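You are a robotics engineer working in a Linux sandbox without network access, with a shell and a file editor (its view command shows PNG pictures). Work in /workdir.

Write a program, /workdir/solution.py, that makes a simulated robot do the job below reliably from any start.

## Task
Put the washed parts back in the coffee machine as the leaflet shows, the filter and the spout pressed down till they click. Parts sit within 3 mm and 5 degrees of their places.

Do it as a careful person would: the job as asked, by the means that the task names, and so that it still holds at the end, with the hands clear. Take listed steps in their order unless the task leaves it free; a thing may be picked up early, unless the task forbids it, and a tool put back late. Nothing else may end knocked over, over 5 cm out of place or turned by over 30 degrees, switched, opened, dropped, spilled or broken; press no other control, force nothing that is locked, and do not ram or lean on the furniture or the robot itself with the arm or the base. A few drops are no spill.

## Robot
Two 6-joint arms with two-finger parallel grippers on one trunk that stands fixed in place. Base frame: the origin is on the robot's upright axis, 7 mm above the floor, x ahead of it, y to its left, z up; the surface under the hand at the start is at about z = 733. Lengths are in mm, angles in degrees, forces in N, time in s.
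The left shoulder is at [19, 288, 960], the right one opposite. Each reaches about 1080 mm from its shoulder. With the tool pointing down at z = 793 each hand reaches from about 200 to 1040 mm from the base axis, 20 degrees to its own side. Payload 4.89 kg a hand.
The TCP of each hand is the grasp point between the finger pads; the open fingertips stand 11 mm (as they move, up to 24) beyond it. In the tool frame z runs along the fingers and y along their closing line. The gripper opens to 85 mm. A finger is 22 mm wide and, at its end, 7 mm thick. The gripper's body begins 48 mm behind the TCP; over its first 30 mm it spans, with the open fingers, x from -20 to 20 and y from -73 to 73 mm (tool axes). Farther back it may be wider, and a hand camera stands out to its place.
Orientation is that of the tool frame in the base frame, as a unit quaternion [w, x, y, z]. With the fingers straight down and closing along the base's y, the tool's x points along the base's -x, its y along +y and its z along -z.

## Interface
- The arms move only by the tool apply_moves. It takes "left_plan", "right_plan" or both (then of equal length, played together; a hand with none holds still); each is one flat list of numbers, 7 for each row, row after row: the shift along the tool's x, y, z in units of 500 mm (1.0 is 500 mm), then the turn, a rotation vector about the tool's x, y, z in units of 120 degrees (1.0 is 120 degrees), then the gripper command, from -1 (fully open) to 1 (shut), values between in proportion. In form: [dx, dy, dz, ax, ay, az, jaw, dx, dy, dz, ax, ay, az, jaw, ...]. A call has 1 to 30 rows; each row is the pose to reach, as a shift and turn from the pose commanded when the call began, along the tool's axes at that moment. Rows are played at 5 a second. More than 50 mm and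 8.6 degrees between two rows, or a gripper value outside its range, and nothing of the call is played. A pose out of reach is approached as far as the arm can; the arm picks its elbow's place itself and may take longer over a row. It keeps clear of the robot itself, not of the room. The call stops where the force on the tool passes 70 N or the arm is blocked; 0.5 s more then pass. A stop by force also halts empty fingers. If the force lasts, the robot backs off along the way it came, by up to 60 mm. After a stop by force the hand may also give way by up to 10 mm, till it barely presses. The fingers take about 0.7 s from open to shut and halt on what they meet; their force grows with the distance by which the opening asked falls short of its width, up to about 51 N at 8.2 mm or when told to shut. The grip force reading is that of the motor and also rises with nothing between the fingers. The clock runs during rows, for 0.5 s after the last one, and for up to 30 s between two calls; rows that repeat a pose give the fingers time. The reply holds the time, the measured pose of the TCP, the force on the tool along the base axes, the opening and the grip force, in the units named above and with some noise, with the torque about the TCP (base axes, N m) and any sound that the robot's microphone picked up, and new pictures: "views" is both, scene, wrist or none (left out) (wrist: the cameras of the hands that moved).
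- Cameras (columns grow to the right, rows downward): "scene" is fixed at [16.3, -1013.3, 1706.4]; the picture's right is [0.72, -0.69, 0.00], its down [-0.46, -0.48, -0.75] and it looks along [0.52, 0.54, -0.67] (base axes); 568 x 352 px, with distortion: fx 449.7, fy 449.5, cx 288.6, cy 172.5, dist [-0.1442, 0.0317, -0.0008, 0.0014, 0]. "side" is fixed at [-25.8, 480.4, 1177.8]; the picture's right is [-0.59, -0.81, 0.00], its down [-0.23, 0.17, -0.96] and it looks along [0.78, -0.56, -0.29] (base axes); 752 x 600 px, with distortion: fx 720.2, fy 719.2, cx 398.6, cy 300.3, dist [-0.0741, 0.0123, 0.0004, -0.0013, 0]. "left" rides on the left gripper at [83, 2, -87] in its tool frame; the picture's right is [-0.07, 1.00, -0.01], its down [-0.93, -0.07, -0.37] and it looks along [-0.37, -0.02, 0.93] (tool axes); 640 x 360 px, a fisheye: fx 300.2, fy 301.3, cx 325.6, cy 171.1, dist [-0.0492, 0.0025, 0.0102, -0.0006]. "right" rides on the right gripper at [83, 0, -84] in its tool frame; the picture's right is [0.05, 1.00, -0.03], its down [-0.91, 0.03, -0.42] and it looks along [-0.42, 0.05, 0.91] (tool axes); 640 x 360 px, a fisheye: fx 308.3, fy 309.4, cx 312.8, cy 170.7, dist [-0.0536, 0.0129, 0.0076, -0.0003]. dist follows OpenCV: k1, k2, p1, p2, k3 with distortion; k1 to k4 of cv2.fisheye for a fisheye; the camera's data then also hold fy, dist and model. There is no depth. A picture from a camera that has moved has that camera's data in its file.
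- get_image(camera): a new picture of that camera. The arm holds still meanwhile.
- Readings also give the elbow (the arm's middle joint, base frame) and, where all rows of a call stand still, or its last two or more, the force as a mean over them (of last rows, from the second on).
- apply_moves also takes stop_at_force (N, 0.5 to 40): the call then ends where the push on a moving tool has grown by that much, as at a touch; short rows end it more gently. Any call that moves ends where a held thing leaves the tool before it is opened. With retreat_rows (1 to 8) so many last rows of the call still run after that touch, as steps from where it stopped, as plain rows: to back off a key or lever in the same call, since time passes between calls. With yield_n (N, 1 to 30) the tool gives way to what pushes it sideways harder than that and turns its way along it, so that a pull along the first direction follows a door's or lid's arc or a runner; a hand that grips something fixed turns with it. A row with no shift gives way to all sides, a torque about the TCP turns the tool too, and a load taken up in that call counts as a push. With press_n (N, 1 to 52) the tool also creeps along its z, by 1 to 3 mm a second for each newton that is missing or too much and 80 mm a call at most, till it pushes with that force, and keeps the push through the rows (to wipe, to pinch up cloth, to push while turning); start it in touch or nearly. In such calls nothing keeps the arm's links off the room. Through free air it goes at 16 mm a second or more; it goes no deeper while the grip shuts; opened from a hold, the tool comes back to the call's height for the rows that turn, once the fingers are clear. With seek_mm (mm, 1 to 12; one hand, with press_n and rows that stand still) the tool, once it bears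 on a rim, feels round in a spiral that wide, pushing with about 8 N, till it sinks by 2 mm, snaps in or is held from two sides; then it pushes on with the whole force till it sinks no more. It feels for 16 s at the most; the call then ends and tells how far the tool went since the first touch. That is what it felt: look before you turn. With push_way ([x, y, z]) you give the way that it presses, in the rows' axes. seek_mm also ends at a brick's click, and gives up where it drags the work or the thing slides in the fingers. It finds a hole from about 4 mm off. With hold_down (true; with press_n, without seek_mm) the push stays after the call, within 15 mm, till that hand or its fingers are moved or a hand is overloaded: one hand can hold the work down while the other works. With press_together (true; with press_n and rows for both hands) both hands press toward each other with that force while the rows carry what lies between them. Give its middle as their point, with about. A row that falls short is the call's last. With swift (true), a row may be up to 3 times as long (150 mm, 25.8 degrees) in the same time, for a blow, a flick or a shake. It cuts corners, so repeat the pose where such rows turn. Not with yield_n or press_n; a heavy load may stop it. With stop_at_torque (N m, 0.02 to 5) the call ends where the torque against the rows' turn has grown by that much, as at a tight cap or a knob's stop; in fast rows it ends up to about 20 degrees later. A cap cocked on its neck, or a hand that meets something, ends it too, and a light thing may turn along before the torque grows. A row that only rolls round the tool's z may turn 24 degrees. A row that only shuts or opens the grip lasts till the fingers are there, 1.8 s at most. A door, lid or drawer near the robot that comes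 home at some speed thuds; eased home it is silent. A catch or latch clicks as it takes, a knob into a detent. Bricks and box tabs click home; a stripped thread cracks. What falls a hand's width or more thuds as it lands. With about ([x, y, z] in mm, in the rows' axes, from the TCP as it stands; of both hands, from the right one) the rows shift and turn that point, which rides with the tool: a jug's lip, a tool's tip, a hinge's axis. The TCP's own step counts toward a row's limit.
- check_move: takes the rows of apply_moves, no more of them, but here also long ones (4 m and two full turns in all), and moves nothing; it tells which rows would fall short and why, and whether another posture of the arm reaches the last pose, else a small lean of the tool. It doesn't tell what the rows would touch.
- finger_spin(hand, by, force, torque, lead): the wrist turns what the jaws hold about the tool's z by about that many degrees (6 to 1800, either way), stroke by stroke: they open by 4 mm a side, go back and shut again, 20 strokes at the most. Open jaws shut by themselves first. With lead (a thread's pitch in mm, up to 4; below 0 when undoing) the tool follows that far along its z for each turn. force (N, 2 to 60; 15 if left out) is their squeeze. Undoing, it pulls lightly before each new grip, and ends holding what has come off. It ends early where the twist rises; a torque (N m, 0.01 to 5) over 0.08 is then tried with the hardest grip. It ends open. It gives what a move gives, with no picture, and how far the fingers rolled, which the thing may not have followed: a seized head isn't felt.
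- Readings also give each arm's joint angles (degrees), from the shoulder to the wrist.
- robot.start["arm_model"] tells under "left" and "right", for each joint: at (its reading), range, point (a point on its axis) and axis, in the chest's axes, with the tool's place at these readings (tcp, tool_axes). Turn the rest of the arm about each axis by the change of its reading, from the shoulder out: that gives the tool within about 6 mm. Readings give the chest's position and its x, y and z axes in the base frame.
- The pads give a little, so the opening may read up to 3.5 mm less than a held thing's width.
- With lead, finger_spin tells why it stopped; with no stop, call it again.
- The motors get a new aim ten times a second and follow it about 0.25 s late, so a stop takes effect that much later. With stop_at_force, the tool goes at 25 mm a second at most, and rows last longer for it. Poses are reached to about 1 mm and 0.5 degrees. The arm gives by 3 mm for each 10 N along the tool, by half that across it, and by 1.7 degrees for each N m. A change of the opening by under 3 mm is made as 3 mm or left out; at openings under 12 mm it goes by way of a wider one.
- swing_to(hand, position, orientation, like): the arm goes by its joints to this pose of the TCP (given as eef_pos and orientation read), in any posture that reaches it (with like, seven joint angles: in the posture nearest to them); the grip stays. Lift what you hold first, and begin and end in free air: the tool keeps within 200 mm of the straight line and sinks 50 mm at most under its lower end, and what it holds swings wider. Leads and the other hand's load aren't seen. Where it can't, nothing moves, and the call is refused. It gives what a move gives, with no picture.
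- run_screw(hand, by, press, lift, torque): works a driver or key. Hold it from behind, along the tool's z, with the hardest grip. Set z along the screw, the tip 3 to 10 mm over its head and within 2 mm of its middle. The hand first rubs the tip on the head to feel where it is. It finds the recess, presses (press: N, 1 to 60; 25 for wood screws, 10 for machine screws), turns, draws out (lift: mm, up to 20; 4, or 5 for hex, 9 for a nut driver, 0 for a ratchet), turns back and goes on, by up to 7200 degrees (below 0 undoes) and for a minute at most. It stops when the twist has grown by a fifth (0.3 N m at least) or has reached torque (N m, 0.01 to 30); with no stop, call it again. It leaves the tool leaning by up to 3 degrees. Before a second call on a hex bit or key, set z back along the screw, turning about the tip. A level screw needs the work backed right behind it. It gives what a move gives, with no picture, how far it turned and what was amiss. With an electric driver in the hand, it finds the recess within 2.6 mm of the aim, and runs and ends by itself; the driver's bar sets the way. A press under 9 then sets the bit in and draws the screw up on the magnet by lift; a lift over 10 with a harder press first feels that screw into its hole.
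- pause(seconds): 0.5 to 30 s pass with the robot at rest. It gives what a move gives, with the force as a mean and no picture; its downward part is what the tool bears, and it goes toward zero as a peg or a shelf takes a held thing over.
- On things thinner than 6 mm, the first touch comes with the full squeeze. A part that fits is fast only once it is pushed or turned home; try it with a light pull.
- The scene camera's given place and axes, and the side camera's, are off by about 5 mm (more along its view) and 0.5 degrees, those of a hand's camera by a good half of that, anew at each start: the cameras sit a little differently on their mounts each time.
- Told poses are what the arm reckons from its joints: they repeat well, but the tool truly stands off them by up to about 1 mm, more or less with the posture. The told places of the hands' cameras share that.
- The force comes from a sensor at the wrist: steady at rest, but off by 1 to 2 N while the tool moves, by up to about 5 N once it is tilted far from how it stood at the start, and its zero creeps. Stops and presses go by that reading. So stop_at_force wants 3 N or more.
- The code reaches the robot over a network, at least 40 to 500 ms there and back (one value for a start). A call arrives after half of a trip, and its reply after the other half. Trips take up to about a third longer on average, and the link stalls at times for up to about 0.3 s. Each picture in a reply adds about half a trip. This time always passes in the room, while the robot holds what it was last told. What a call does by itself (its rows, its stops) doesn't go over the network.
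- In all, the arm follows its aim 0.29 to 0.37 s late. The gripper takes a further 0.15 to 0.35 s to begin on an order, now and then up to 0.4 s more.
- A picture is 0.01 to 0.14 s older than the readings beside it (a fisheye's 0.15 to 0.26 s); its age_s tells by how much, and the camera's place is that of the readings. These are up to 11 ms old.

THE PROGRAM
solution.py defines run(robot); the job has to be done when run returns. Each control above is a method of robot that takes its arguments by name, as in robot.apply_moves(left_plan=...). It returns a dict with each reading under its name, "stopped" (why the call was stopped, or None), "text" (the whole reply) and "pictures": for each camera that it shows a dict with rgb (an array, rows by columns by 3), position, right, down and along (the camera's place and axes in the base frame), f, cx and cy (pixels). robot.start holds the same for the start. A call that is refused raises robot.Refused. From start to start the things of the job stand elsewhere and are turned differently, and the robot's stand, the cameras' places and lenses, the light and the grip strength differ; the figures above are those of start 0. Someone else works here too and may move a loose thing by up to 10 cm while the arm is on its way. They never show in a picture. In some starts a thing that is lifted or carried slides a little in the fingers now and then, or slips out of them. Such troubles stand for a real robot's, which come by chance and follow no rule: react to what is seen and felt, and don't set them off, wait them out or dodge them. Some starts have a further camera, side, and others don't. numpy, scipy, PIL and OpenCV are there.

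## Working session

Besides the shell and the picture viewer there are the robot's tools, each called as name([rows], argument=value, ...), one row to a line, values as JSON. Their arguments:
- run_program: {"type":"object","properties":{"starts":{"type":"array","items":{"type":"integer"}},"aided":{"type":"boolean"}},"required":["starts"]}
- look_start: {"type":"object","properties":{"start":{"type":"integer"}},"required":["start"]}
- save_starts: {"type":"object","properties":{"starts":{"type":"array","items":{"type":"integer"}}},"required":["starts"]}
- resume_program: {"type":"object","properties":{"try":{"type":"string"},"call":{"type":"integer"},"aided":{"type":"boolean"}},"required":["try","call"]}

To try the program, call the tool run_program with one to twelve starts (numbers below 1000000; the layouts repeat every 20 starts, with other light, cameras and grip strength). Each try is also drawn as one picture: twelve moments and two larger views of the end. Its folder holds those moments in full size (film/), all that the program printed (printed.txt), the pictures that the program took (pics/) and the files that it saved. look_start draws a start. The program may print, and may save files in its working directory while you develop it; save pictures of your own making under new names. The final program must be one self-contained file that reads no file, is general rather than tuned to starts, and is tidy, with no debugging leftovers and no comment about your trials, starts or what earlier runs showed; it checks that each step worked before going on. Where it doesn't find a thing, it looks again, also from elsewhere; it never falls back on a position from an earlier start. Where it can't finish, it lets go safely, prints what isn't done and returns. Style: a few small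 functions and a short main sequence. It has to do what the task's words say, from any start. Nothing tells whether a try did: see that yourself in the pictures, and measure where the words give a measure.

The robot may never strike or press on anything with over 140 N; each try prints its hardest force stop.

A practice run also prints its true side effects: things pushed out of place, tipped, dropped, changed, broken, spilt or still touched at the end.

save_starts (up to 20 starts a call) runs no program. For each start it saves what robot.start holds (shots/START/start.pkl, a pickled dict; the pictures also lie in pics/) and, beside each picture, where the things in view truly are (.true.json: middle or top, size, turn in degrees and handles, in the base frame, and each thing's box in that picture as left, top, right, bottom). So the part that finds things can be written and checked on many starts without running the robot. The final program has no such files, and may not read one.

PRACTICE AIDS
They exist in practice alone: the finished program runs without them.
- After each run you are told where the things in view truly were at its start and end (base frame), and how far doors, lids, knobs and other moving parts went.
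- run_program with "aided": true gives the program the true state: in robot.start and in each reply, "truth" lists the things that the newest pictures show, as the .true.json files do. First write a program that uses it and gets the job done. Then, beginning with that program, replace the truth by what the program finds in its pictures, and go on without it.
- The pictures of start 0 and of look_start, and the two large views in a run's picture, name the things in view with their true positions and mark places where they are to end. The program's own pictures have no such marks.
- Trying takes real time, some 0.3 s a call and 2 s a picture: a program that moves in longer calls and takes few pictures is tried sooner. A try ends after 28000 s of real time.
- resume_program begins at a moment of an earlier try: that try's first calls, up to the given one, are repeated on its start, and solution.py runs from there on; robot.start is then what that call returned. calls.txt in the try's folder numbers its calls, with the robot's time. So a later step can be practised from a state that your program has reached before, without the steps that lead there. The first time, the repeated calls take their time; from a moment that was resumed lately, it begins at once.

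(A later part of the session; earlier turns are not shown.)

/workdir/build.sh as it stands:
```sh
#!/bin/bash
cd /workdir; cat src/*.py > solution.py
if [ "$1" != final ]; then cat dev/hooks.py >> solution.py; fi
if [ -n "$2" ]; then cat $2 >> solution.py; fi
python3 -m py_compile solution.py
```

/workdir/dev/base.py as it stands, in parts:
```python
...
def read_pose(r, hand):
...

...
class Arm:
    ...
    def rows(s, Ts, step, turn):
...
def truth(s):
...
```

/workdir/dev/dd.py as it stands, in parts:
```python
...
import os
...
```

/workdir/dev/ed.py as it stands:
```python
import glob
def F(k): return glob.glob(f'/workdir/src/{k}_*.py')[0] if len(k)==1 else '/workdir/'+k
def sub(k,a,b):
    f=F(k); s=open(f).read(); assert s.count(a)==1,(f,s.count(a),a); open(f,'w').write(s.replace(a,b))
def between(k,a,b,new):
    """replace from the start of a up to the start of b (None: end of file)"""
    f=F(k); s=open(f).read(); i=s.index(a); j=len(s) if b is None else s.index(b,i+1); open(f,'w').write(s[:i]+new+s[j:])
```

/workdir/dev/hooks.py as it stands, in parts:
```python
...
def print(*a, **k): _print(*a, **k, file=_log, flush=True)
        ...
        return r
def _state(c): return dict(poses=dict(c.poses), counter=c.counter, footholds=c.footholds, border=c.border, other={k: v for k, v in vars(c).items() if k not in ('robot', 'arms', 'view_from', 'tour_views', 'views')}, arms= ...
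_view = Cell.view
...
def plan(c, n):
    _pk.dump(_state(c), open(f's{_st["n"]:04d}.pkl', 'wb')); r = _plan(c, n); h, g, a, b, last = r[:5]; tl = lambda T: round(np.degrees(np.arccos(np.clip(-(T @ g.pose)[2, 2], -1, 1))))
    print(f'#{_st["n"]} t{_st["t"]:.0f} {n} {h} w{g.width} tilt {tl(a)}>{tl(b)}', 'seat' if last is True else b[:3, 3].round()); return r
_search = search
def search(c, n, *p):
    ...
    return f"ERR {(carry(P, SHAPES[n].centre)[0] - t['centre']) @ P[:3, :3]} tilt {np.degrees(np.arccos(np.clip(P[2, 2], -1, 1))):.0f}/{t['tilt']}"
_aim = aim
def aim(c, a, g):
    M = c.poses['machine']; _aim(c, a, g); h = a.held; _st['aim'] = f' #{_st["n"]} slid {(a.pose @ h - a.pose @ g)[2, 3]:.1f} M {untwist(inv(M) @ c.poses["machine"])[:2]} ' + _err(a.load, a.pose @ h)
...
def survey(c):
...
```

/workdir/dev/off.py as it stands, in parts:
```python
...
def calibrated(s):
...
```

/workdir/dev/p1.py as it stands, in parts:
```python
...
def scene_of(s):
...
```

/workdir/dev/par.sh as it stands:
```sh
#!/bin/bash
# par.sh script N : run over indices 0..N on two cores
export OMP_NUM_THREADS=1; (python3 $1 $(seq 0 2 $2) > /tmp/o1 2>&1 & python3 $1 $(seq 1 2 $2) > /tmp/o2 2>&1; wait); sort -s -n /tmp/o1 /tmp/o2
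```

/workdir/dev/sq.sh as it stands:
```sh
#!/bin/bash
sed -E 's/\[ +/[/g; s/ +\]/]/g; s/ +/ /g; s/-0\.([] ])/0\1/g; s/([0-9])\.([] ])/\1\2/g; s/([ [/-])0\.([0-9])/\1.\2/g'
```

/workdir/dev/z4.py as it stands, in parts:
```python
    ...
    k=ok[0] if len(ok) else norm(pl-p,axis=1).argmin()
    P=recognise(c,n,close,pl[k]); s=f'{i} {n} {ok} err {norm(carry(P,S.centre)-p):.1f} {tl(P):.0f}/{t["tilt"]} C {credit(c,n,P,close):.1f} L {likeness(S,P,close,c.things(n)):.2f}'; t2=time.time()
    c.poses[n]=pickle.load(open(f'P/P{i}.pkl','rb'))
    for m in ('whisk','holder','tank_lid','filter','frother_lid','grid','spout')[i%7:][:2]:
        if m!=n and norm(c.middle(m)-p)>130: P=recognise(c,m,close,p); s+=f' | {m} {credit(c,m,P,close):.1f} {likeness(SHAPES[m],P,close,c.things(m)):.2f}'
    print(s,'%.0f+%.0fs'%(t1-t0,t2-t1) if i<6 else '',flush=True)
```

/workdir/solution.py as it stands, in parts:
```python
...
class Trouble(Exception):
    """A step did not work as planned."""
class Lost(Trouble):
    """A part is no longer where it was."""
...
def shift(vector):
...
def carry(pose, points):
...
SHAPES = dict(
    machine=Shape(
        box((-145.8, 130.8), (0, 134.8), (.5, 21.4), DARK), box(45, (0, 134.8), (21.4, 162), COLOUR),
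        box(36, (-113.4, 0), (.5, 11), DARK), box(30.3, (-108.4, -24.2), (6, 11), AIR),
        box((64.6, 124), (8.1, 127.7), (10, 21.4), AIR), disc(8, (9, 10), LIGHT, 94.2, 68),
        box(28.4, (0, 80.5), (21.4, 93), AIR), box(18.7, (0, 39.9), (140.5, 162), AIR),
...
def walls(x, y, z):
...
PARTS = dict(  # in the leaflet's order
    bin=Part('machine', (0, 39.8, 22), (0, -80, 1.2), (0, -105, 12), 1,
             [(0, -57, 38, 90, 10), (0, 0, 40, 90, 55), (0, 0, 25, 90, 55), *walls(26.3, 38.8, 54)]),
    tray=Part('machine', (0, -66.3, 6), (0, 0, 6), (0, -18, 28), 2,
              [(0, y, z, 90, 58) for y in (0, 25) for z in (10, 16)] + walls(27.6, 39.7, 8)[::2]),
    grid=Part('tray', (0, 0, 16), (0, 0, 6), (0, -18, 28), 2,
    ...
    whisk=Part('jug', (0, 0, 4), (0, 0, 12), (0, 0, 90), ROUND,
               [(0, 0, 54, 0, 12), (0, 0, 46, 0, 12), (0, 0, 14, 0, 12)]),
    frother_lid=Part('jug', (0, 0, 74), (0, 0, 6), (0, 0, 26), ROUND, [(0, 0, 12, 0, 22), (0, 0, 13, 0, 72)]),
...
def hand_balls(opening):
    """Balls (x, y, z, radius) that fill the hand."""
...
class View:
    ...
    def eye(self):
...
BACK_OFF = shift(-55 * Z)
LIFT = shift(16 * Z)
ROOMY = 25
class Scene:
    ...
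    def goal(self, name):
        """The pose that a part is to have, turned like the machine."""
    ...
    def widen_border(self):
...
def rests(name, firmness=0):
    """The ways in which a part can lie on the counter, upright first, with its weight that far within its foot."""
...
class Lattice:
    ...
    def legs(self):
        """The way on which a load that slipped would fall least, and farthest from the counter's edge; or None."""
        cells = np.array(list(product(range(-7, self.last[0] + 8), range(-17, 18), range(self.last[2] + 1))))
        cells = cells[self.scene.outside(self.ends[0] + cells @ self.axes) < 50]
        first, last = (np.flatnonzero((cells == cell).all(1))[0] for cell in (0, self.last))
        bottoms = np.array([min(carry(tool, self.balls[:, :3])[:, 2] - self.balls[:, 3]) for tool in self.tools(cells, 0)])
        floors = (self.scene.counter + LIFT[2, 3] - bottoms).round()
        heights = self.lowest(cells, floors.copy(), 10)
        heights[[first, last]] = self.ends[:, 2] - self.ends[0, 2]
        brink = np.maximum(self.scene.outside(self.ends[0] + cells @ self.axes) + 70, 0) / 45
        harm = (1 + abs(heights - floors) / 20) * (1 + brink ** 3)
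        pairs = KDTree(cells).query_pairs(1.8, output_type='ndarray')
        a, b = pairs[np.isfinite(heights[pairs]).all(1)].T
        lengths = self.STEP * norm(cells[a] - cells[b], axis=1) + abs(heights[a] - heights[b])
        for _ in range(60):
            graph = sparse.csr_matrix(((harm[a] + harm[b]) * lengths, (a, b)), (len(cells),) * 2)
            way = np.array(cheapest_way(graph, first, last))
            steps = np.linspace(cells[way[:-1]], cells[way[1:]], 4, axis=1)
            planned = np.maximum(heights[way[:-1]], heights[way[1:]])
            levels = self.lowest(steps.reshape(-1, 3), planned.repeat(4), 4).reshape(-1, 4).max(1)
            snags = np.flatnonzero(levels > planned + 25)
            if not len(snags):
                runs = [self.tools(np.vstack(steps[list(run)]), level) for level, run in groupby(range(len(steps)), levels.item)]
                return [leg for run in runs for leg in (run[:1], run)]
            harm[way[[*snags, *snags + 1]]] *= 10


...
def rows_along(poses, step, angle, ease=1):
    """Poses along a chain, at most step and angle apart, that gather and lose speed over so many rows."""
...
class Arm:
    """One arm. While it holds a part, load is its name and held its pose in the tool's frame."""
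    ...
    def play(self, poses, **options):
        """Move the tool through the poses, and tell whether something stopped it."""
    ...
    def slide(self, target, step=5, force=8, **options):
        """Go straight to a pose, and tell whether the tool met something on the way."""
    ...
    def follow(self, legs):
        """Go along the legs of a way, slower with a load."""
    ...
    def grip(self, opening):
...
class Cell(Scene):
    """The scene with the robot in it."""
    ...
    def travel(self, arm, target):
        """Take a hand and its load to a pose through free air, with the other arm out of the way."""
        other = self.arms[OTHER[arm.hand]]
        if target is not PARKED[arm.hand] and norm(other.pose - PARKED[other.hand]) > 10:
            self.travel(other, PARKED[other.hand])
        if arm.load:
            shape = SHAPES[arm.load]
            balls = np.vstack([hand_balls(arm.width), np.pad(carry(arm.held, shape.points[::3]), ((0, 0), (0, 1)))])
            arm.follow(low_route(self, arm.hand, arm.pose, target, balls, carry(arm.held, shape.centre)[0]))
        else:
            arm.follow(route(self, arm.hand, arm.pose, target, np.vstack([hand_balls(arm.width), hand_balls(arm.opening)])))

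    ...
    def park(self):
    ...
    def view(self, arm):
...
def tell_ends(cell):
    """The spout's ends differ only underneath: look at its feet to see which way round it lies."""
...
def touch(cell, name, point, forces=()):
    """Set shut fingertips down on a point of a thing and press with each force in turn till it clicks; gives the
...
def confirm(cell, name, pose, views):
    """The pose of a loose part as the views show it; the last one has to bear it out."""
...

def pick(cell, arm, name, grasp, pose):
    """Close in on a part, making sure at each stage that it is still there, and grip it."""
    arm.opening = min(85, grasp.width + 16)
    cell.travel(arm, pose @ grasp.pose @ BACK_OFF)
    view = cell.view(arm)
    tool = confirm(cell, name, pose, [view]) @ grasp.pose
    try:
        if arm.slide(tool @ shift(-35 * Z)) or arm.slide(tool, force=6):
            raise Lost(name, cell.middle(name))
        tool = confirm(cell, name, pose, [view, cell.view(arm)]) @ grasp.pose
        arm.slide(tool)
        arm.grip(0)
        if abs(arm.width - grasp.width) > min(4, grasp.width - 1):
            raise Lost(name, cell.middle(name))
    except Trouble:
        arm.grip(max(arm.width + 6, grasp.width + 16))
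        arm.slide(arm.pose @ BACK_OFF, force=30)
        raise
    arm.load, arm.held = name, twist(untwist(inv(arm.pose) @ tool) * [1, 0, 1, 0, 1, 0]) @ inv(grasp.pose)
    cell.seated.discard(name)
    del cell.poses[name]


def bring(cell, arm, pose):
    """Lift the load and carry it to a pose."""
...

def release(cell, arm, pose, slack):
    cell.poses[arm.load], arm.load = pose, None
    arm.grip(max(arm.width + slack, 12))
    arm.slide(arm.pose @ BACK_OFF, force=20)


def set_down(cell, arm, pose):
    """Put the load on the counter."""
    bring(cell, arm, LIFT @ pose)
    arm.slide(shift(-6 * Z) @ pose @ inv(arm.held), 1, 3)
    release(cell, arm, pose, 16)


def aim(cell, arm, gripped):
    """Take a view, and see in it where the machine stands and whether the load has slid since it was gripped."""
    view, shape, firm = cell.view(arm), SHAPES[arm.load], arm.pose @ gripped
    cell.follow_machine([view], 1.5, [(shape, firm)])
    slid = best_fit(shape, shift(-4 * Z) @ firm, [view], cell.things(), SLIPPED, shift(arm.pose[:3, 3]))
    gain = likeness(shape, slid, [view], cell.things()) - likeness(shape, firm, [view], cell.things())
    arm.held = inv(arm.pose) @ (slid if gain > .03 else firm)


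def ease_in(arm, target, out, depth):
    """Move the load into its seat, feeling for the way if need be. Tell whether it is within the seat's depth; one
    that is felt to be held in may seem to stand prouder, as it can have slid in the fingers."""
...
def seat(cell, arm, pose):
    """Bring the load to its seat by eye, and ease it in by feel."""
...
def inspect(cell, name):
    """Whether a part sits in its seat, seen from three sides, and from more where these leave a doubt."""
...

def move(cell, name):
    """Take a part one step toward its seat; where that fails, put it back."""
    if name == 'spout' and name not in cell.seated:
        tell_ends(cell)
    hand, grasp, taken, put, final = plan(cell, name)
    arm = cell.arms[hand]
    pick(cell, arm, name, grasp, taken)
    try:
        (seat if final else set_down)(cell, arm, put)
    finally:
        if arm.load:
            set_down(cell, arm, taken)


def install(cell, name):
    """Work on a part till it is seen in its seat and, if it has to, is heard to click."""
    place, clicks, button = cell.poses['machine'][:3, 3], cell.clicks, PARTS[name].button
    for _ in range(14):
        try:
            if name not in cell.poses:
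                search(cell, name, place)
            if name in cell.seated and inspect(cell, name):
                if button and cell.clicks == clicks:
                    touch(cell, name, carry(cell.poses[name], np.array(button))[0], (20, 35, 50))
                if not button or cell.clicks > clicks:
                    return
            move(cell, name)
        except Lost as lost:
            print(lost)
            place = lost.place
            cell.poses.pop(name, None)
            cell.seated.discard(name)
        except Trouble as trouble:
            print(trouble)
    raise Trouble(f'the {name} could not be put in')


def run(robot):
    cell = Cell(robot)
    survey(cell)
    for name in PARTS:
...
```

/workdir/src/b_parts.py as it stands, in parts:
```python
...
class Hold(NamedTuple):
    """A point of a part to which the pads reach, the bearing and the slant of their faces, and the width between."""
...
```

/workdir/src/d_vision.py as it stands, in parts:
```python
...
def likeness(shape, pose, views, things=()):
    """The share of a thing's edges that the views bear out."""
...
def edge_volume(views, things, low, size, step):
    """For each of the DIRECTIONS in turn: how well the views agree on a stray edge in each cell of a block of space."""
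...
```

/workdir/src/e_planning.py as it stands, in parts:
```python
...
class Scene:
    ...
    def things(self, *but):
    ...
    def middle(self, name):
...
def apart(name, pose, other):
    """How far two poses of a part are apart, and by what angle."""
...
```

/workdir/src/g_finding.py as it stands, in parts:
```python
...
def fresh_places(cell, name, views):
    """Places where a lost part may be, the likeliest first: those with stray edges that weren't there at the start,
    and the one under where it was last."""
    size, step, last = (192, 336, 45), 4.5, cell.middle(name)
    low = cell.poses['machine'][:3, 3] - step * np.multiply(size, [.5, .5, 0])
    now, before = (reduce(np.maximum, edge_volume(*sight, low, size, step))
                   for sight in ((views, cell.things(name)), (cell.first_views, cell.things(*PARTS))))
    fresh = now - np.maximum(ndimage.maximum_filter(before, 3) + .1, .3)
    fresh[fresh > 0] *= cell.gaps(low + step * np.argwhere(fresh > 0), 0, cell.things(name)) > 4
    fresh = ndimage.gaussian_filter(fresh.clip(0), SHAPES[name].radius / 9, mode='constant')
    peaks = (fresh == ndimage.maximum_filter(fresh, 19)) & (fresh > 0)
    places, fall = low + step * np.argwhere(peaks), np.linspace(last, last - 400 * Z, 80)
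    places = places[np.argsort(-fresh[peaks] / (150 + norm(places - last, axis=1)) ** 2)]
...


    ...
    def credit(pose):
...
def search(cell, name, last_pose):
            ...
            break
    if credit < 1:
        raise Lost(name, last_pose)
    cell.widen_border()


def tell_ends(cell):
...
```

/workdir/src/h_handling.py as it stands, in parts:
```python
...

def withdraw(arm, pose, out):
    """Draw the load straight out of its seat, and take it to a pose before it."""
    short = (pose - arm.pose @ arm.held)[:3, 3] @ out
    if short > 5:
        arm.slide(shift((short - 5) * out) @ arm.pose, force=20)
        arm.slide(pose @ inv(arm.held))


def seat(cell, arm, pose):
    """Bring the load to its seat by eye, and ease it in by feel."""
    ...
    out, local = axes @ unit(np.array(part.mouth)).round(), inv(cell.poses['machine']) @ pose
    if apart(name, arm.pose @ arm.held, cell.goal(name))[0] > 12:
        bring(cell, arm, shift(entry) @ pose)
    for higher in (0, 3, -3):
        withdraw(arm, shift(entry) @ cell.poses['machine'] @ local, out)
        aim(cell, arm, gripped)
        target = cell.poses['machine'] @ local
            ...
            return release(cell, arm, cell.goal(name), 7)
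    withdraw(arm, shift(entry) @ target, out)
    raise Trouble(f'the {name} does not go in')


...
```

```bash
cd /workdir/dev && python3 - <<'E'
from ed import *
sub('b','(0, 0, 46, 0, 12), (0, 0, 14, 0, 12)]','(0, 0, 46, 0, 12), (8, 0, 22, 0, 12), (9, 0, 36, 0, 12)]')
sub('b','''(0, 0, 25, 90, 55), *walls(26.3, 38.8, 54)]),''','''(0, 0, 25, 90, 55), *walls(26.3, 38.8, 54),
              (22, 0, 34, 0, 68, 90), (-22, 0, 34, 0, 68, 90)]),''')
between('h','def pick(','    cell.travel(arm, pose @ grasp','''def pick(cell, arm, name, step):
    """Close in on a part, making sure at each stage that it is still there, and grip it."""
    grasp, pose = step.grasp, step.taken
    arm.opening = min(85, grasp.width + step.slack)
''')
sub('h','grasp.width + 16))','grasp.width + step.slack))')
between('h','def release(','def aim(','''def release(cell, arm, pose, slack):
    cell.poses[arm.load], arm.load = pose, None
    arm.grip(max(arm.width + slack, 12))
    arm.slide(arm.pose @ BACK_OFF, force=20)


def set_down(cell, arm, pose):
    """Put the load on the counter, and see that it stays."""
    name = arm.load
    bring(cell, arm, LIFT @ pose)
    arm.slide(shift(-6 * Z) @ pose @ inv(arm.held), 1, 3)
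    release(cell, arm, pose, 16)
    confirm(cell, name, pose, [cell.view(arm)])


def let_go(cell):
    """Lower whatever is still held till it bears on something, and leave it there."""
    for arm in cell.arms.values():
        if arm.load:
            arm.slide(shift((cell.counter - arm.pose[2, 3]) * Z) @ arm.pose, 3, 4)
            release(cell, arm, arm.pose @ arm.held, 16)


''')
sub('f','''            shape = SHAPES[arm.load]
            balls = np.vstack([hand_balls(arm.width), np.pad(carry(arm.held, shape.points[::3]), ((0, 0), (0, 1)))])
''','''            shape, sunk = SHAPES[arm.load], inv(target) @ shift(-9 * Z) @ target @ arm.held
            points = np.vstack([carry(arm.held, shape.points[::4]), carry(sunk, shape.points[2::4])])
            balls = np.vstack([hand_balls(arm.width), np.pad(points, ((0, 0), (0, 1)))])
''')
sub('e','floors = (self.scene.counter + LIFT[2, 3] - bottoms).round()','floors = (self.scene.counter + 11 - bottoms).round()')
sub('e','LIFT = shift(16 * Z)','LIFT = shift(20 * Z)')
between('i','def move(',None,'''def move(cell, name):
    """Take a part one step toward its seat; where that fails, put it back."""
    if name == 'spout' and name not in cell.seated:
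        tell_ends(cell)
    step = plan(cell, name)
    arm = cell.arms[step.hand]
    pick(cell, arm, name, step)
    try:
        (seat if step.final else set_down)(cell, arm, step.put)
    finally:
        if arm.load:
            set_down(cell, arm, step.taken)


def clicked(cell, name, clicks):
    """Whether a part has clicked home, if it has to; it is pressed down where it has not yet."""
    button = PARTS[name].button
    if button and cell.clicks == clicks:
        touch(cell, name, carry(cell.poses[name], np.array(button))[0], (20, 35, 50))
    return not button or cell.clicks > clicks


def install(cell, name):
    """Work on a part till it is seen in its seat. After any trouble it is looked for anew."""
    last_pose, clicks = cell.goal(name), cell.clicks
    for _ in range(14):
        try:
            if name not in cell.poses:
                let_go(cell)
                search(cell, name, cell.poses.get(name, last_pose))
            if name in cell.seated and inspect(cell, name) and clicked(cell, name, clicks):
                return
            move(cell, name)
        except Trouble as trouble:
            print(trouble)
            last_pose = cell.poses.pop(name, getattr(trouble, 'last_pose', last_pose))
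            cell.seated.discard(name)
    raise Trouble(f'the {name} could not be put in')


def run(robot):
    cell = Cell(robot)
    survey(cell)
    for name in PARTS:
        try:
            install(cell, name)
        except Trouble as trouble:
            print('GIVEN UP', trouble)
            break
    cell.park()
''')
sub('g','''        raise Lost(name, last_pose)
''','''        raise Lost(name, last_pose)
    if np.less(apart(name, cell.poses[name], cell.goal(name)), 5).all():
        cell.seated.add(name)
''')
sub('dev/hooks.py',"h, g, a, b, last = r[:5]","h, g, sl, a, b, last = r")
sub('dev/hooks.py',"{h} w{g.width}","{h} {'*' * (sl < 16)}w{g.width}")
sub('dev/hooks.py',"'tour_views'","'first_views'")
sub('dev/hooks.py',"_aim = aim","""_recognise = recognise
def recognise(c, n, V, p):
    r = _recognise(c, n, V, p); print(f'  rec #{_st["n"]}', carry(inv(c.poses['machine']), p)[0].round(), 'C %.1f' % r[0]); return r
_aim = aim""")
E
cat > dr2.py <<'E'
def _run(robot):
    """practice: let each chosen part go once on its way, and see whether the program recovers"""
    import os
    k = int(os.getcwd().split('start')[-1]); rng = np.random.default_rng(k)
    LOW = ['bin', 'tray', 'grid', 'tank', 'jug']; todo = set(LOW if k // 100 % 2 == 0 else set(PARTS) - set(LOW))
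    c = Cell(robot); survey(c); follow = Arm.follow
    def f(arm, legs):
        n = arm.load
        if n in todo:
            P = [arm.pose]
            for leg in legs: P += rows_along([P[-1], *leg], 20, 7.5, 3)
            H = np.array([carry(T @ arm.held, SHAPES[n].points)[:, 2].min() - c.counter for T in P]); ok = np.flatnonzero((H > (22 if n in LOW else 45)) & (H < 125))
            if len(ok):
                j = rng.choice(ok); todo.discard(n); arm.play(P[1:max(2, j - 1)]); arm.load = None; arm.opening = min(85, arm.width + 12); arm.play((P + P[-1:] * 3)[max(j - 1, 1):j + 3])
                print(f'DROP #{_st["n"]}', n, 'h', H[j].round(), 'of', H.max().round()); raise Lost(n, arm.pose @ arm.held)
        follow(arm, legs)
    Arm.follow = f
    for n in PARTS:
        try: install(c, n)
        except Trouble as e:
            print('GIVEN UP', e)
            if n in LOW: break
    c.park()
E
export OMP_NUM_THREADS=1; ONLY="whisk bin" python3 p4.py 0 31 | ./sq.sh; cd ..; ./build.sh dev dev/dr2.py; python3 -m pyflakes solution.py 2>&1 | head; cd dev; python3 fake.py 6 | tail -c 100
```

```text
0 bin [1 0 0] L68/0>0L3/40>50L10/10>10 L68/0>0L3/30>60L10/10>10 L68/0>0L3/30>60L10/10>10 26s
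31 whisk [-.5 .9 -.2] L12/40>60L12/10>10 R12/50>50L12/10>10 L12/40>60L12/10>10 10s
python3.13: No module named pyflakes
.  40.   0.][0. 0. 0.][0. 0. 0.][0. 0. 0.][0. 0. 0.][0. 0. 0.][0. 0. 0.][0. 0. 0.][0. 0. 0.]36 72.6
```

```bash
cd /workdir/dev && python3 - <<'E'
from ed import *
sub('h','''    if apart(name, arm.pose @ arm.held, cell.goal(name))[0] > 12:
        bring(cell, arm, shift(entry) @ pose)
''','''    if norm(np.cross((arm.pose @ arm.held - pose)[:3, 3], out)) < 6:
        withdraw(arm, shift(mouth) @ pose, out)
    bring(cell, arm, shift(entry) @ pose)
''')
sub('h','''        withdraw(arm, shift(entry) @ cell.poses['machine'] @ local, out)
''','')
sub('h','''    withdraw(arm, shift(entry) @ target, out)
    raise''','''        withdraw(arm, shift(entry - 5 * out) @ target, out)
        arm.slide(shift(entry) @ target @ inv(arm.held))
    raise''')
between('h','def withdraw','def seat(','''def withdraw(arm, pose, out):
    """Draw the load straight out of its seat, as far as a pose."""
    arm.slide(shift(max(0, (pose - arm.pose @ arm.held)[:3, 3] @ out) * out) @ arm.pose, force=20)


''')
between('i','def clicked','def install','''def is_home(cell, name, clicks):
    """Whether a part sits in its seat; one that has to click is pressed down if it hasn't yet."""
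    button, sitting = PARTS[name].button, inspect(cell, name)
    if button and sitting and cell.clicks == clicks:
        touch(cell, name, carry(cell.poses[name], np.array(button))[0], (20, 35, 50))
    return cell.clicks > clicks if button else sitting


''')
sub('i','inspect(cell, name) and clicked(cell, name, clicks)','is_home(cell, name, clicks)')
between('g','    size, step, last = (192','    fresh = now','''    step, last, low = 4.5, cell.middle(name), cell.poses['machine'][:3, 3] - [430, 760, 0]
    now, before = (np.hstack([reduce(np.maximum, edge_volume(*sight, low + step * strip * Y, (192, 48, 45), step))
                              for strip in range(0, 336, 48)])
                   for sight in ((views, cell.things(name)), (cell.first_views, cell.things(*PARTS))))
''')
sub('dev/z4.py',"P=recognise(c,n,close,pl[k]);","C,P=recognise(c,n,close,pl[k]);")
sub('dev/z4.py',"{credit(c,n,P,close):.1f} L {likeness(S,P,close,c.things(n)):.2f}","{C:.1f}/{S.radius/6:.0f}")
sub('dev/z4.py',"P=recognise(c,m,close,p); s+=f' | {m} {credit(c,m,P,close):.1f} {likeness(SHAPES[m],P,close,c.things(m)):.2f}'","C,P=recognise(c,m,close,p); s+=f' | {m} {C:.1f}'")
E
export OMP_NUM_THREADS=1; (/usr/bin/env python3 -c "
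import sys,resource; sys.argv=['z4.py','2','31','18','39']; exec(open('z4.py').read()); print(resource.getrusage(0).ru_maxrss//1000,'MB')" & python3 z4.py 35 36 13 14 27 8; wait)
```

```text
2 whisk [0 1] err 21.5 44/24 C 0.6/7 | tank_lid 0.7 | filter -0.5 19+4s
31 whisk [1 3] err 0.9 22/24 C 2.3/7 | filter -0.7 | frother_lid 0.9 
35 jug [0 1] err 0.3 0/0 C 21.2/12 | whisk 1.8 | holder 0.7 
18 tank_lid [0 1] err 1.0 0/0 C 15.1/11 | frother_lid -1.0 | grid 0.5 
36 tank [1] err 1.1 22/22 C 15.3/15 | holder -1.9 | tank_lid -0.7 
39 tank [] err 1.3 14/13 C 9.6/15 | frother_lid -1.5 | grid -1.4 
431 MB
13 whisk [0] err 0.4 100/99 C 3.3/7 | spout -29.5 
14 frother_lid [2] err 0.2 0/0 C 9.6/9 | whisk -3.8 | holder -11.7 
27 holder [0 1] err 1.1 90/90 C 8.0/6 
8 frother_lid [0] err 0.7 24/24 C 11.4/9 | holder -3.3 | tank_lid -1.9 
```

```bash
cd /workdir && ./build.sh dev dev/dr2.py
python3 - <<'E'
import ast,builtins
t=ast.parse(open('/workdir/solution.py').read()); d=set(dir(builtins))
for n in ast.walk(t):
    if isinstance(n,(ast.FunctionDef,ast.ClassDef)): d.add(n.name)
    if isinstance(n,ast.arg): d.add(n.arg)
    if isinstance(n,ast.alias): d.add(n.asname or n.name)
    if isinstance(n,ast.ExceptHandler): d.add(n.name)
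    if isinstance(n,ast.Name) and not isinstance(n.ctx,ast.Load): d.add(n.id)
print({n.id for n in ast.walk(t) if isinstance(n,ast.Name)}-d)
E
```

```text
set()
```

run_program(starts=[122,130,133,127,121,237,238], aided=true)

```text
start 122: the program ran to its end; ended at 157 s after 41 calls; force stops 0; side effects: none; picture: runs/024_start122/film.png
truly, at the start (base frame, mm): capsule bin middle [666.0, 10.0, 782.0], turned 179.0 degrees; drip tray middle [678.0, -113.0, 759.0], turned 0.0 degrees; cup grid middle [807.0, -249.0, 756.0], turned 10.0 degrees; water tank middle [841.0, -362.0, 811.0], turned -79.0 degrees; tank lid middle [959.0, -193.0, 756.0], turned 70.0 degrees; milk frother jug middle [787.0, 303.0, 788.0], turned 164.0 degrees; frother whisk middle [704.0, 225.0, 781.0], turned -114.0 degrees; frother lid middle [954.0, 340.0, 763.0], turned 154.0 degrees; capsule holder middle [679.0, 338.0, 774.0], turned 147.0 degrees; water filter middle [694.0, 416.0, 765.0], turned -171.0 degrees; coffee spout middle [958.0, -342.0, 769.0], turned -161.0 degrees; orange tin lid middle [664.0, 540.0, 755.0], turned -70.0 degrees
truly, at the end (base frame, mm): capsule bin middle [666.0, 10.0, 782.0], turned 179.0 degrees; drip tray middle [678.0, -113.0, 759.0], turned 0.0 degrees; cup grid middle [807.0, -249.0, 756.0], turned 10.0 degrees; water tank middle [841.0, -362.0, 811.0], turned -79.0 degrees; tank lid middle [959.0, -193.0, 756.0], turned 70.0 degrees; milk frother jug middle [787.0, 303.0, 788.0], turned 164.0 degrees; frother whisk middle [704.0, 225.0, 781.0], turned -114.0 degrees; frother lid middle [954.0, 340.0, 763.0], turned 154.0 degrees; capsule holder middle [679.0, 338.0, 774.0], turned 147.0 degrees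; water filter middle [694.0, 416.0, 765.0], turned -171.0 degrees; coffee spout middle [958.0, -342.0, 769.0], turned -161.0 degrees; coffee machine middle [856.0, 18.0, 829.0], turned -84.0 degrees; blind roller middle [235.0, -735.0, 776.0], turned -175.0 degrees; spring plug middle [489.0, -735.0, 774.0], turned -175.0 degrees; roller rest middle [235.0, -735.0, 754.0], turned -175.0 degrees; plug rest middle [490.0, -734.0, 756.0], turned 5.0 degrees

start 130: the program ran to its end; ended at 140 s after 40 calls; force stops 0; side effects: none; picture: runs/024_start130/film.png
truly, at the start (base frame, mm): capsule bin middle [953.0, 271.0, 778.0], turned -109.0 degrees; drip tray middle [843.0, 330.0, 755.0], turned 85.0 degrees; cup grid middle [930.0, -323.0, 751.0], turned 94.0 degrees; water tank middle [741.0, -514.0, 806.0], turned 18.0 degrees; tank lid middle [802.0, -345.0, 751.0], turned 174.0 degrees; milk frother jug middle [871.0, 161.0, 784.0], turned 131.0 degrees; frother whisk middle [704.0, 315.0, 777.0], turned 47.0 degrees; frother lid middle [759.0, -201.0, 759.0], turned 120.0 degrees; capsule holder middle [642.0, 219.0, 770.0], turned 17.0 degrees; water filter middle [640.0, -227.0, 761.0], turned 59.0 degrees; coffee spout middle [679.0, 79.0, 765.0], turned 52.0 degrees; coffee machine middle [860.0, -59.0, 825.0], turned -78.0 degrees; orange tin lid middle [691.0, 454.0, 751.0], turned -93.0 degrees
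truly, at the end (base frame, mm): capsule bin middle [953.0, 271.0, 778.0], turned -109.0 degrees; drip tray middle [843.0, 330.0, 755.0], turned 85.0 degrees; cup grid middle [930.0, -323.0, 751.0], turned 94.0 degrees; water tank middle [741.0, -514.0, 806.0], turned 18.0 degrees; tank lid middle [802.0, -345.0, 751.0], turned 174.0 degrees; milk frother jug middle [871.0, 161.0, 784.0], turned 131.0 degrees; frother whisk middle [704.0, 315.0, 777.0], turned 47.0 degrees; frother lid middle [759.0, -201.0, 759.0], turned 120.0 degrees; capsule holder middle [642.0, 219.0, 770.0], turned 17.0 degrees; water filter middle [640.0, -227.0, 761.0], turned 59.0 degrees; coffee spout middle [679.0, 79.0, 765.0], turned 52.0 degrees; short divider middle [863.0, 499.0, 768.0], turned -63.0 degrees; short divider middle [899.0, 517.0, 768.0], turned -63.0 degrees; divider rack middle [916.0, 526.0, 753.0], turned -63.0 degrees; long divider middle [934.0, 536.0, 768.0], turned -63.0 degrees; caddy handle middle [970.0, 554.0, 803.0], turned -63.0 degrees

start 133: the program ran to its end; ended at 138 s after 40 calls; force stops 0; side effects: none; picture: runs/024_start133/film.png
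truly, at the start (base frame, mm): capsule bin middle [714.0, 211.0, 764.0], turned 85.0 degrees; drip tray middle [879.0, -536.0, 741.0], turned -60.0 degrees; cup grid middle [874.0, -364.0, 738.0], turned 55.0 degrees; water tank middle [932.0, -265.0, 793.0], turned -68.0 degrees; tank lid middle [744.0, -298.0, 738.0], turned -49.0 degrees; milk frother jug middle [956.0, 367.0, 770.0], turned -129.0 degrees; frother whisk middle [738.0, 355.0, 763.0], turned -47.0 degrees; frother lid middle [823.0, 336.0, 745.0], turned 88.0 degrees; capsule holder middle [839.0, 241.0, 756.0], turned -41.0 degrees; water filter middle [761.0, -423.0, 747.0], turned -173.0 degrees; coffee spout middle [710.0, 80.0, 751.0], turned -81.0 degrees; orange tin lid middle [751.0, 517.0, 737.0], turned -112.0 degrees
truly, at the end (base frame, mm): capsule bin middle [714.0, 211.0, 764.0], turned 85.0 degrees; drip tray middle [879.0, -536.0, 741.0], turned -60.0 degrees; cup grid middle [874.0, -364.0, 738.0], turned 55.0 degrees; water tank middle [932.0, -265.0, 793.0], turned -68.0 degrees; tank lid middle [744.0, -298.0, 738.0], turned -49.0 degrees; milk frother jug middle [956.0, 367.0, 770.0], turned -129.0 degrees; frother whisk middle [738.0, 355.0, 763.0], turned -47.0 degrees; frother lid middle [823.0, 336.0, 745.0], turned 88.0 degrees; capsule holder middle [839.0, 241.0, 756.0], turned -41.0 degrees; water filter middle [761.0, -423.0, 747.0], turned -173.0 degrees; coffee spout middle [710.0, 80.0, 751.0], turned -81.0 degrees; coffee machine middle [862.0, -40.0, 811.0], turned -78.0 degrees; orange tin lid middle [751.0, 517.0, 737.0], turned -112.0 degrees; blue tin lid middle [790.0, 593.0, 737.0], turned -72.0 degrees; spring plug middle [431.0, -734.0, 756.0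], turned 178.0 degrees; short divider middle [963.0, 562.0, 754.0], turned -37.0 degrees

start 127: the program ran to its end; ended at 135 s after 39 calls; force stops 0; side effects: none; picture: runs/024_start127/film.png
truly, at the start (base frame, mm): capsule bin middle [660.0, 30.0, 782.0], turned -2.0 degrees; drip tray middle [674.0, -114.0, 759.0], turned 10.0 degrees; cup grid middle [879.0, -513.0, 755.0], turned -36.0 degrees; water tank middle [926.0, 206.0, 810.0], turned 148.0 degrees; tank lid middle [740.0, -536.0, 755.0], turned 120.0 degrees; milk frother jug middle [826.0, -347.0, 788.0], turned 37.0 degrees; frother whisk middle [841.0, 303.0, 781.0], turned -105.0 degrees; frother lid middle [803.0, 183.0, 763.0], turned -59.0 degrees; capsule holder middle [728.0, 202.0, 774.0], turned -7.0 degrees; water filter middle [707.0, -276.0, 765.0], turned 35.0 degrees; coffee spout middle [727.0, 301.0, 769.0], turned -75.0 degrees
truly, at the end (base frame, mm): capsule bin middle [660.0, 30.0, 782.0], turned -2.0 degrees; drip tray middle [674.0, -114.0, 759.0], turned 10.0 degrees; cup grid middle [879.0, -513.0, 755.0], turned -36.0 degrees; water tank middle [926.0, 206.0, 810.0], turned 148.0 degrees; tank lid middle [740.0, -536.0, 755.0], turned 120.0 degrees; milk frother jug middle [826.0, -347.0, 788.0], turned 37.0 degrees; frother whisk middle [841.0, 303.0, 781.0], turned -105.0 degrees; frother lid middle [803.0, 183.0, 763.0], turned -59.0 degrees; capsule holder middle [728.0, 202.0, 774.0], turned -7.0 degrees; water filter middle [707.0, -276.0, 765.0], turned 35.0 degrees; coffee spout middle [727.0, 301.0, 769.0], turned -75.0 degrees; coffee machine middle [849.0, -69.0, 829.0], turned -68.0 degrees

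start 121: the program ran to its end; ended at 161 s after 41 calls; force stops 0; side effects: none; picture: runs/024_start121/film.png
truly, at the start (base frame, mm): capsule bin middle [1039.0, 143.0, 779.0], turned 162.0 degrees; drip tray middle [894.0, -509.0, 756.0], turned -162.0 degrees; cup grid middle [654.0, -225.0, 753.0], turned -5.0 degrees; water tank middle [740.0, -496.0, 808.0], turned -72.0 degrees; tank lid middle [873.0, 323.0, 753.0], turned 47.0 degrees; milk frother jug middle [692.0, 12.0, 785.0], turned -155.0 degrees; frother whisk middle [677.0, -76.0, 778.0], turned -169.0 degrees; frother lid middle [627.0, -439.0, 760.0], turned -50.0 degrees; capsule holder middle [758.0, 74.0, 771.0], turned 106.0 degrees; water filter middle [800.0, -330.0, 762.0], turned -49.0 degrees; coffee spout middle [910.0, 108.0, 766.0], turned 178.0 degrees
truly, at the end (base frame, mm): capsule bin middle [1039.0, 143.0, 779.0], turned 162.0 degrees; drip tray middle [894.0, -509.0, 756.0], turned -162.0 degrees; cup grid middle [654.0, -225.0, 753.0], turned -5.0 degrees; water tank middle [740.0, -496.0, 808.0], turned -72.0 degrees; tank lid middle [873.0, 323.0, 753.0], turned 47.0 degrees; milk frother jug middle [692.0, 12.0, 785.0], turned -155.0 degrees; frother whisk middle [677.0, -76.0, 778.0], turned -169.0 degrees; frother lid middle [627.0, -439.0, 760.0], turned -50.0 degrees; capsule holder middle [758.0, 74.0, 771.0], turned 106.0 degrees; water filter middle [800.0, -330.0, 762.0], turned -49.0 degrees; coffee spout middle [910.0, 108.0, 766.0], turned 178.0 degrees; coffee machine middle [849.0, -109.0, 826.0], turned -107.0 degrees; short divider middle [937.0, 458.0, 769.0], turned -83.0 degrees; short divider middle [976.0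, 463.0, 769.0], turned -83.0 degrees; caddy handle middle [1056.0, 473.0, 805.0], turned -83.0 degrees; long divider middle [1016.0, 468.0, 769.0], turned -83.0 degrees

start 237: the program ran to its end; ended at 140 s after 39 calls; force stops 0; side effects: none; picture: runs/024_start237/film.png
truly, at the start (base frame, mm): capsule bin middle [652.0, -28.0, 778.0], turned -67.0 degrees; drip tray middle [788.0, -341.0, 755.0], turned -157.0 degrees; cup grid middle [653.0, -300.0, 751.0], turned -35.0 degrees; water tank middle [940.0, -312.0, 806.0], turned 85.0 degrees; tank lid middle [899.0, -442.0, 751.0], turned 81.0 degrees; milk frother jug middle [1051.0, 128.0, 784.0], turned 169.0 degrees; frother whisk middle [769.0, 294.0, 777.0], turned -127.0 degrees; frother lid middle [868.0, 399.0, 759.0], turned 175.0 degrees; capsule holder middle [722.0, 328.0, 770.0], turned -112.0 degrees; water filter middle [813.0, -255.0, 761.0], turned -175.0 degrees; coffee spout middle [769.0, 173.0, 765.0], turned -36.0 degrees
truly, at the end (base frame, mm): capsule bin middle [652.0, -28.0, 778.0], turned -67.0 degrees; drip tray middle [788.0, -341.0, 755.0], turned -157.0 degrees; cup grid middle [653.0, -300.0, 751.0], turned -35.0 degrees; water tank middle [940.0, -312.0, 806.0], turned 85.0 degrees; tank lid middle [899.0, -442.0, 751.0], turned 81.0 degrees; milk frother jug middle [1051.0, 128.0, 784.0], turned 169.0 degrees; frother whisk middle [769.0, 294.0, 777.0], turned -127.0 degrees; frother lid middle [868.0, 399.0, 759.0], turned 175.0 degrees; capsule holder middle [722.0, 328.0, 770.0], turned -112.0 degrees; water filter middle [813.0, -255.0, 761.0], turned -175.0 degrees; coffee spout middle [769.0, 173.0, 765.0], turned -36.0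 degrees; coffee machine middle [851.0, -57.0, 825.0], turned -68.0 degrees

start 238: the program ran to its end; ended at 142 s after 39 calls; force stops 0; side effects: none; picture: runs/024_start238/film.png
truly, at the start (base frame, mm): capsule bin middle [688.0, -20.0, 780.0], turned -68.0 degrees; drip tray middle [715.0, -351.0, 757.0], turned -5.0 degrees; cup grid middle [655.0, -143.0, 754.0], turned 14.0 degrees; water tank middle [888.0, -374.0, 809.0], turned -119.0 degrees; tank lid middle [668.0, -480.0, 754.0], turned 102.0 degrees; milk frother jug middle [708.0, 282.0, 786.0], turned -87.0 degrees; frother whisk middle [866.0, 214.0, 779.0], turned 73.0 degrees; frother lid middle [905.0, 70.0, 761.0], turned -111.0 degrees; capsule holder middle [993.0, 109.0, 772.0], turned 169.0 degrees; water filter middle [915.0, -516.0, 763.0], turned -100.0 degrees; coffee spout middle [699.0, 140.0, 767.0], turned 62.0 degrees; coffee machine middle [855.0, -129.0, 827.0], turned -113.0 degrees
truly, at the end (base frame, mm): capsule bin middle [688.0, -20.0, 780.0], turned -68.0 degrees; drip tray middle [715.0, -351.0, 757.0], turned -5.0 degrees; cup grid middle [655.0, -143.0, 754.0], turned 14.0 degrees; water tank middle [888.0, -374.0, 809.0], turned -119.0 degrees; tank lid middle [668.0, -480.0, 754.0], turned 102.0 degrees; milk frother jug middle [708.0, 282.0, 786.0], turned -87.0 degrees; frother whisk middle [866.0, 214.0, 779.0], turned 73.0 degrees; frother lid middle [905.0, 70.0, 761.0], turned -111.0 degrees; capsule holder middle [993.0, 109.0, 772.0], turned 169.0 degrees; water filter middle [915.0, -516.0, 763.0], turned -100.0 degrees; coffee spout middle [699.0, 140.0, 767.0], turned 62.0 degrees; coffee machine middle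 [855.0, -129.0, 827.0], turned -113.0 degrees
```

```bash
cd /workdir && tail -4 runs/024_start122/log.txt | cut -c1-150; cd dev; python3 - <<'E'
from ed import *
sub('dev/hooks.py',"other={k: v for k, v in vars(c).items() if k not in (","other={k: v for k, v in vars(c).items() if k not in ('tries', ")
E
cat > dry.py <<'E'
"""whole-job dry run of the built solution.py on a kinematic stand-in with mocked vision; catches coding errors"""
import sys,os,pickle,numpy as np,shutil
from p1 import scene_of,calibrated,B
s=int(sys.argv[1]); sc=scene_of(s%20); V=calibrated(s%20)[1]
g={'__name__':'x'}; shutil.rmtree('/tmp/dry',True); os.makedirs(f'/tmp/dry/start{s}'); os.chdir(f'/tmp/dry/start{s}')
src=open('/workdir/solution.py').read().split('# appended to development'); exec(compile(src[0],'/workdir/solution.py','exec'),g)
from scipy.spatial.transform import Rotation
from numpy.linalg import inv,norm
twist,untwist=g['twist'],g['untwist']; S=dict(w=0); truth=dict(sc.poses)
class R:
    class Refused(Exception): pass
    start=pickle.load(open(f'/workdir/shots/{s%20}/start.pkl','rb')); st=dict(start)
    def apply_moves(s,**k):
        h='left' if 'left_plan' in k else 'right'; rows=np.reshape(k[h+'_plan'],(-1,7)); assert len(rows)<=30 and np.isfinite(rows).all() and abs(rows[:,6]).max()<=1
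        P=np.array([np.eye(4),*twist(rows[:,:6]*g['ROW_UNITS'])]); D=np.array([untwist(inv(a)@b) for a,b in zip(P,P[1:])])
        assert norm(D[:,:3],axis=1).max()<50 and norm(D[:,3:],axis=1).max()<8.6
        import json; json.dumps(k)
        T=B.read_pose(s.st,h)@P[-1]; s.st=dict(s.st); s.st[h+'_eef_pos']=T[:3,3]; s.st[h+'_orientation']=np.roll(Rotation.from_matrix(T[:3,:3]).as_quat(),1); s.st['stopped']=None; s.st['text']='heard: snap'*(k.get('press_n',0)>30)
        s.st[h+'_grip_width']=max(S['w'],(1-rows[-1,6])*42.5); s.st['time']+=len(rows)/5
        return s.st
def survey(c): c.park(); c.poses,c.counter,c.first_views=dict(sc.poses),sc.counter,V; c.widen_border()
def plan(c,n,p=g['plan']): r=p(c,n); S['w']=r.grasp.width; return r
def best_fit(shape,pose,*a,f=g['best_fit'],**k): f(shape,pose,*a,**k); return pose
g.update(survey=survey,plan=plan,best_fit=best_fit,likeness=lambda *a:.7,fresh_places=lambda c,n,v:[truth[n][:3,3]],recognise=lambda c,n,*a:(20,truth[n]))
g['fit']=lambda shape,pose,*a,**k:pose
if len(src)>1: exec('#'+src[1],g)
g['run'](R())
if len(src)>1: print(*[l[:110] for l in open('log.txt').read().split('\n') if not l.startswith(('#',' sits',' #',' search','  rec','  ends',' ['))][-14:],sep='\n')
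E
cd ..; ./build.sh dev dev/dr2.py; cd dev; OMP_NUM_THREADS=1 python3 dry.py 122
```

```text
    ~~~~~~~~^^^^^^^^^^^^^^^^^^^^^^^^^^^^^^^^^^^^^^^^^^^^^^^^^^^^^^^^^^^^^^^^^^^^^^^^^^^^^^^^^^^^^^^^^^^^^^^^^^^^^^^^^^^^^^^^^^^^^^^^^^^^^^^^^^^^^^^^^^
_pickle.PicklingError: Can't pickle <class '<run_path>.Hold'>: import of module '<run_path>' failed

calls 41 sim 156.9 real 187 in calls 102
no clear way
GIVEN UP the filter could not be put in
DROP #112 tank_lid h 106.0 of 160.0
the tank_lid is not where it was
DROP #208 whisk h 50.0 of 130.0
the whisk is not where it was
DROP #281 frother_lid h 70.0 of 130.0
the frother_lid is not where it was
DROP #356 holder h 75.0 of 190.0
the holder is not where it was
DROP #438 spout h 60.0 of 190.0
the spout is not where it was
calls 519 sim 1045.8000000000027 real 70 in calls 0
```

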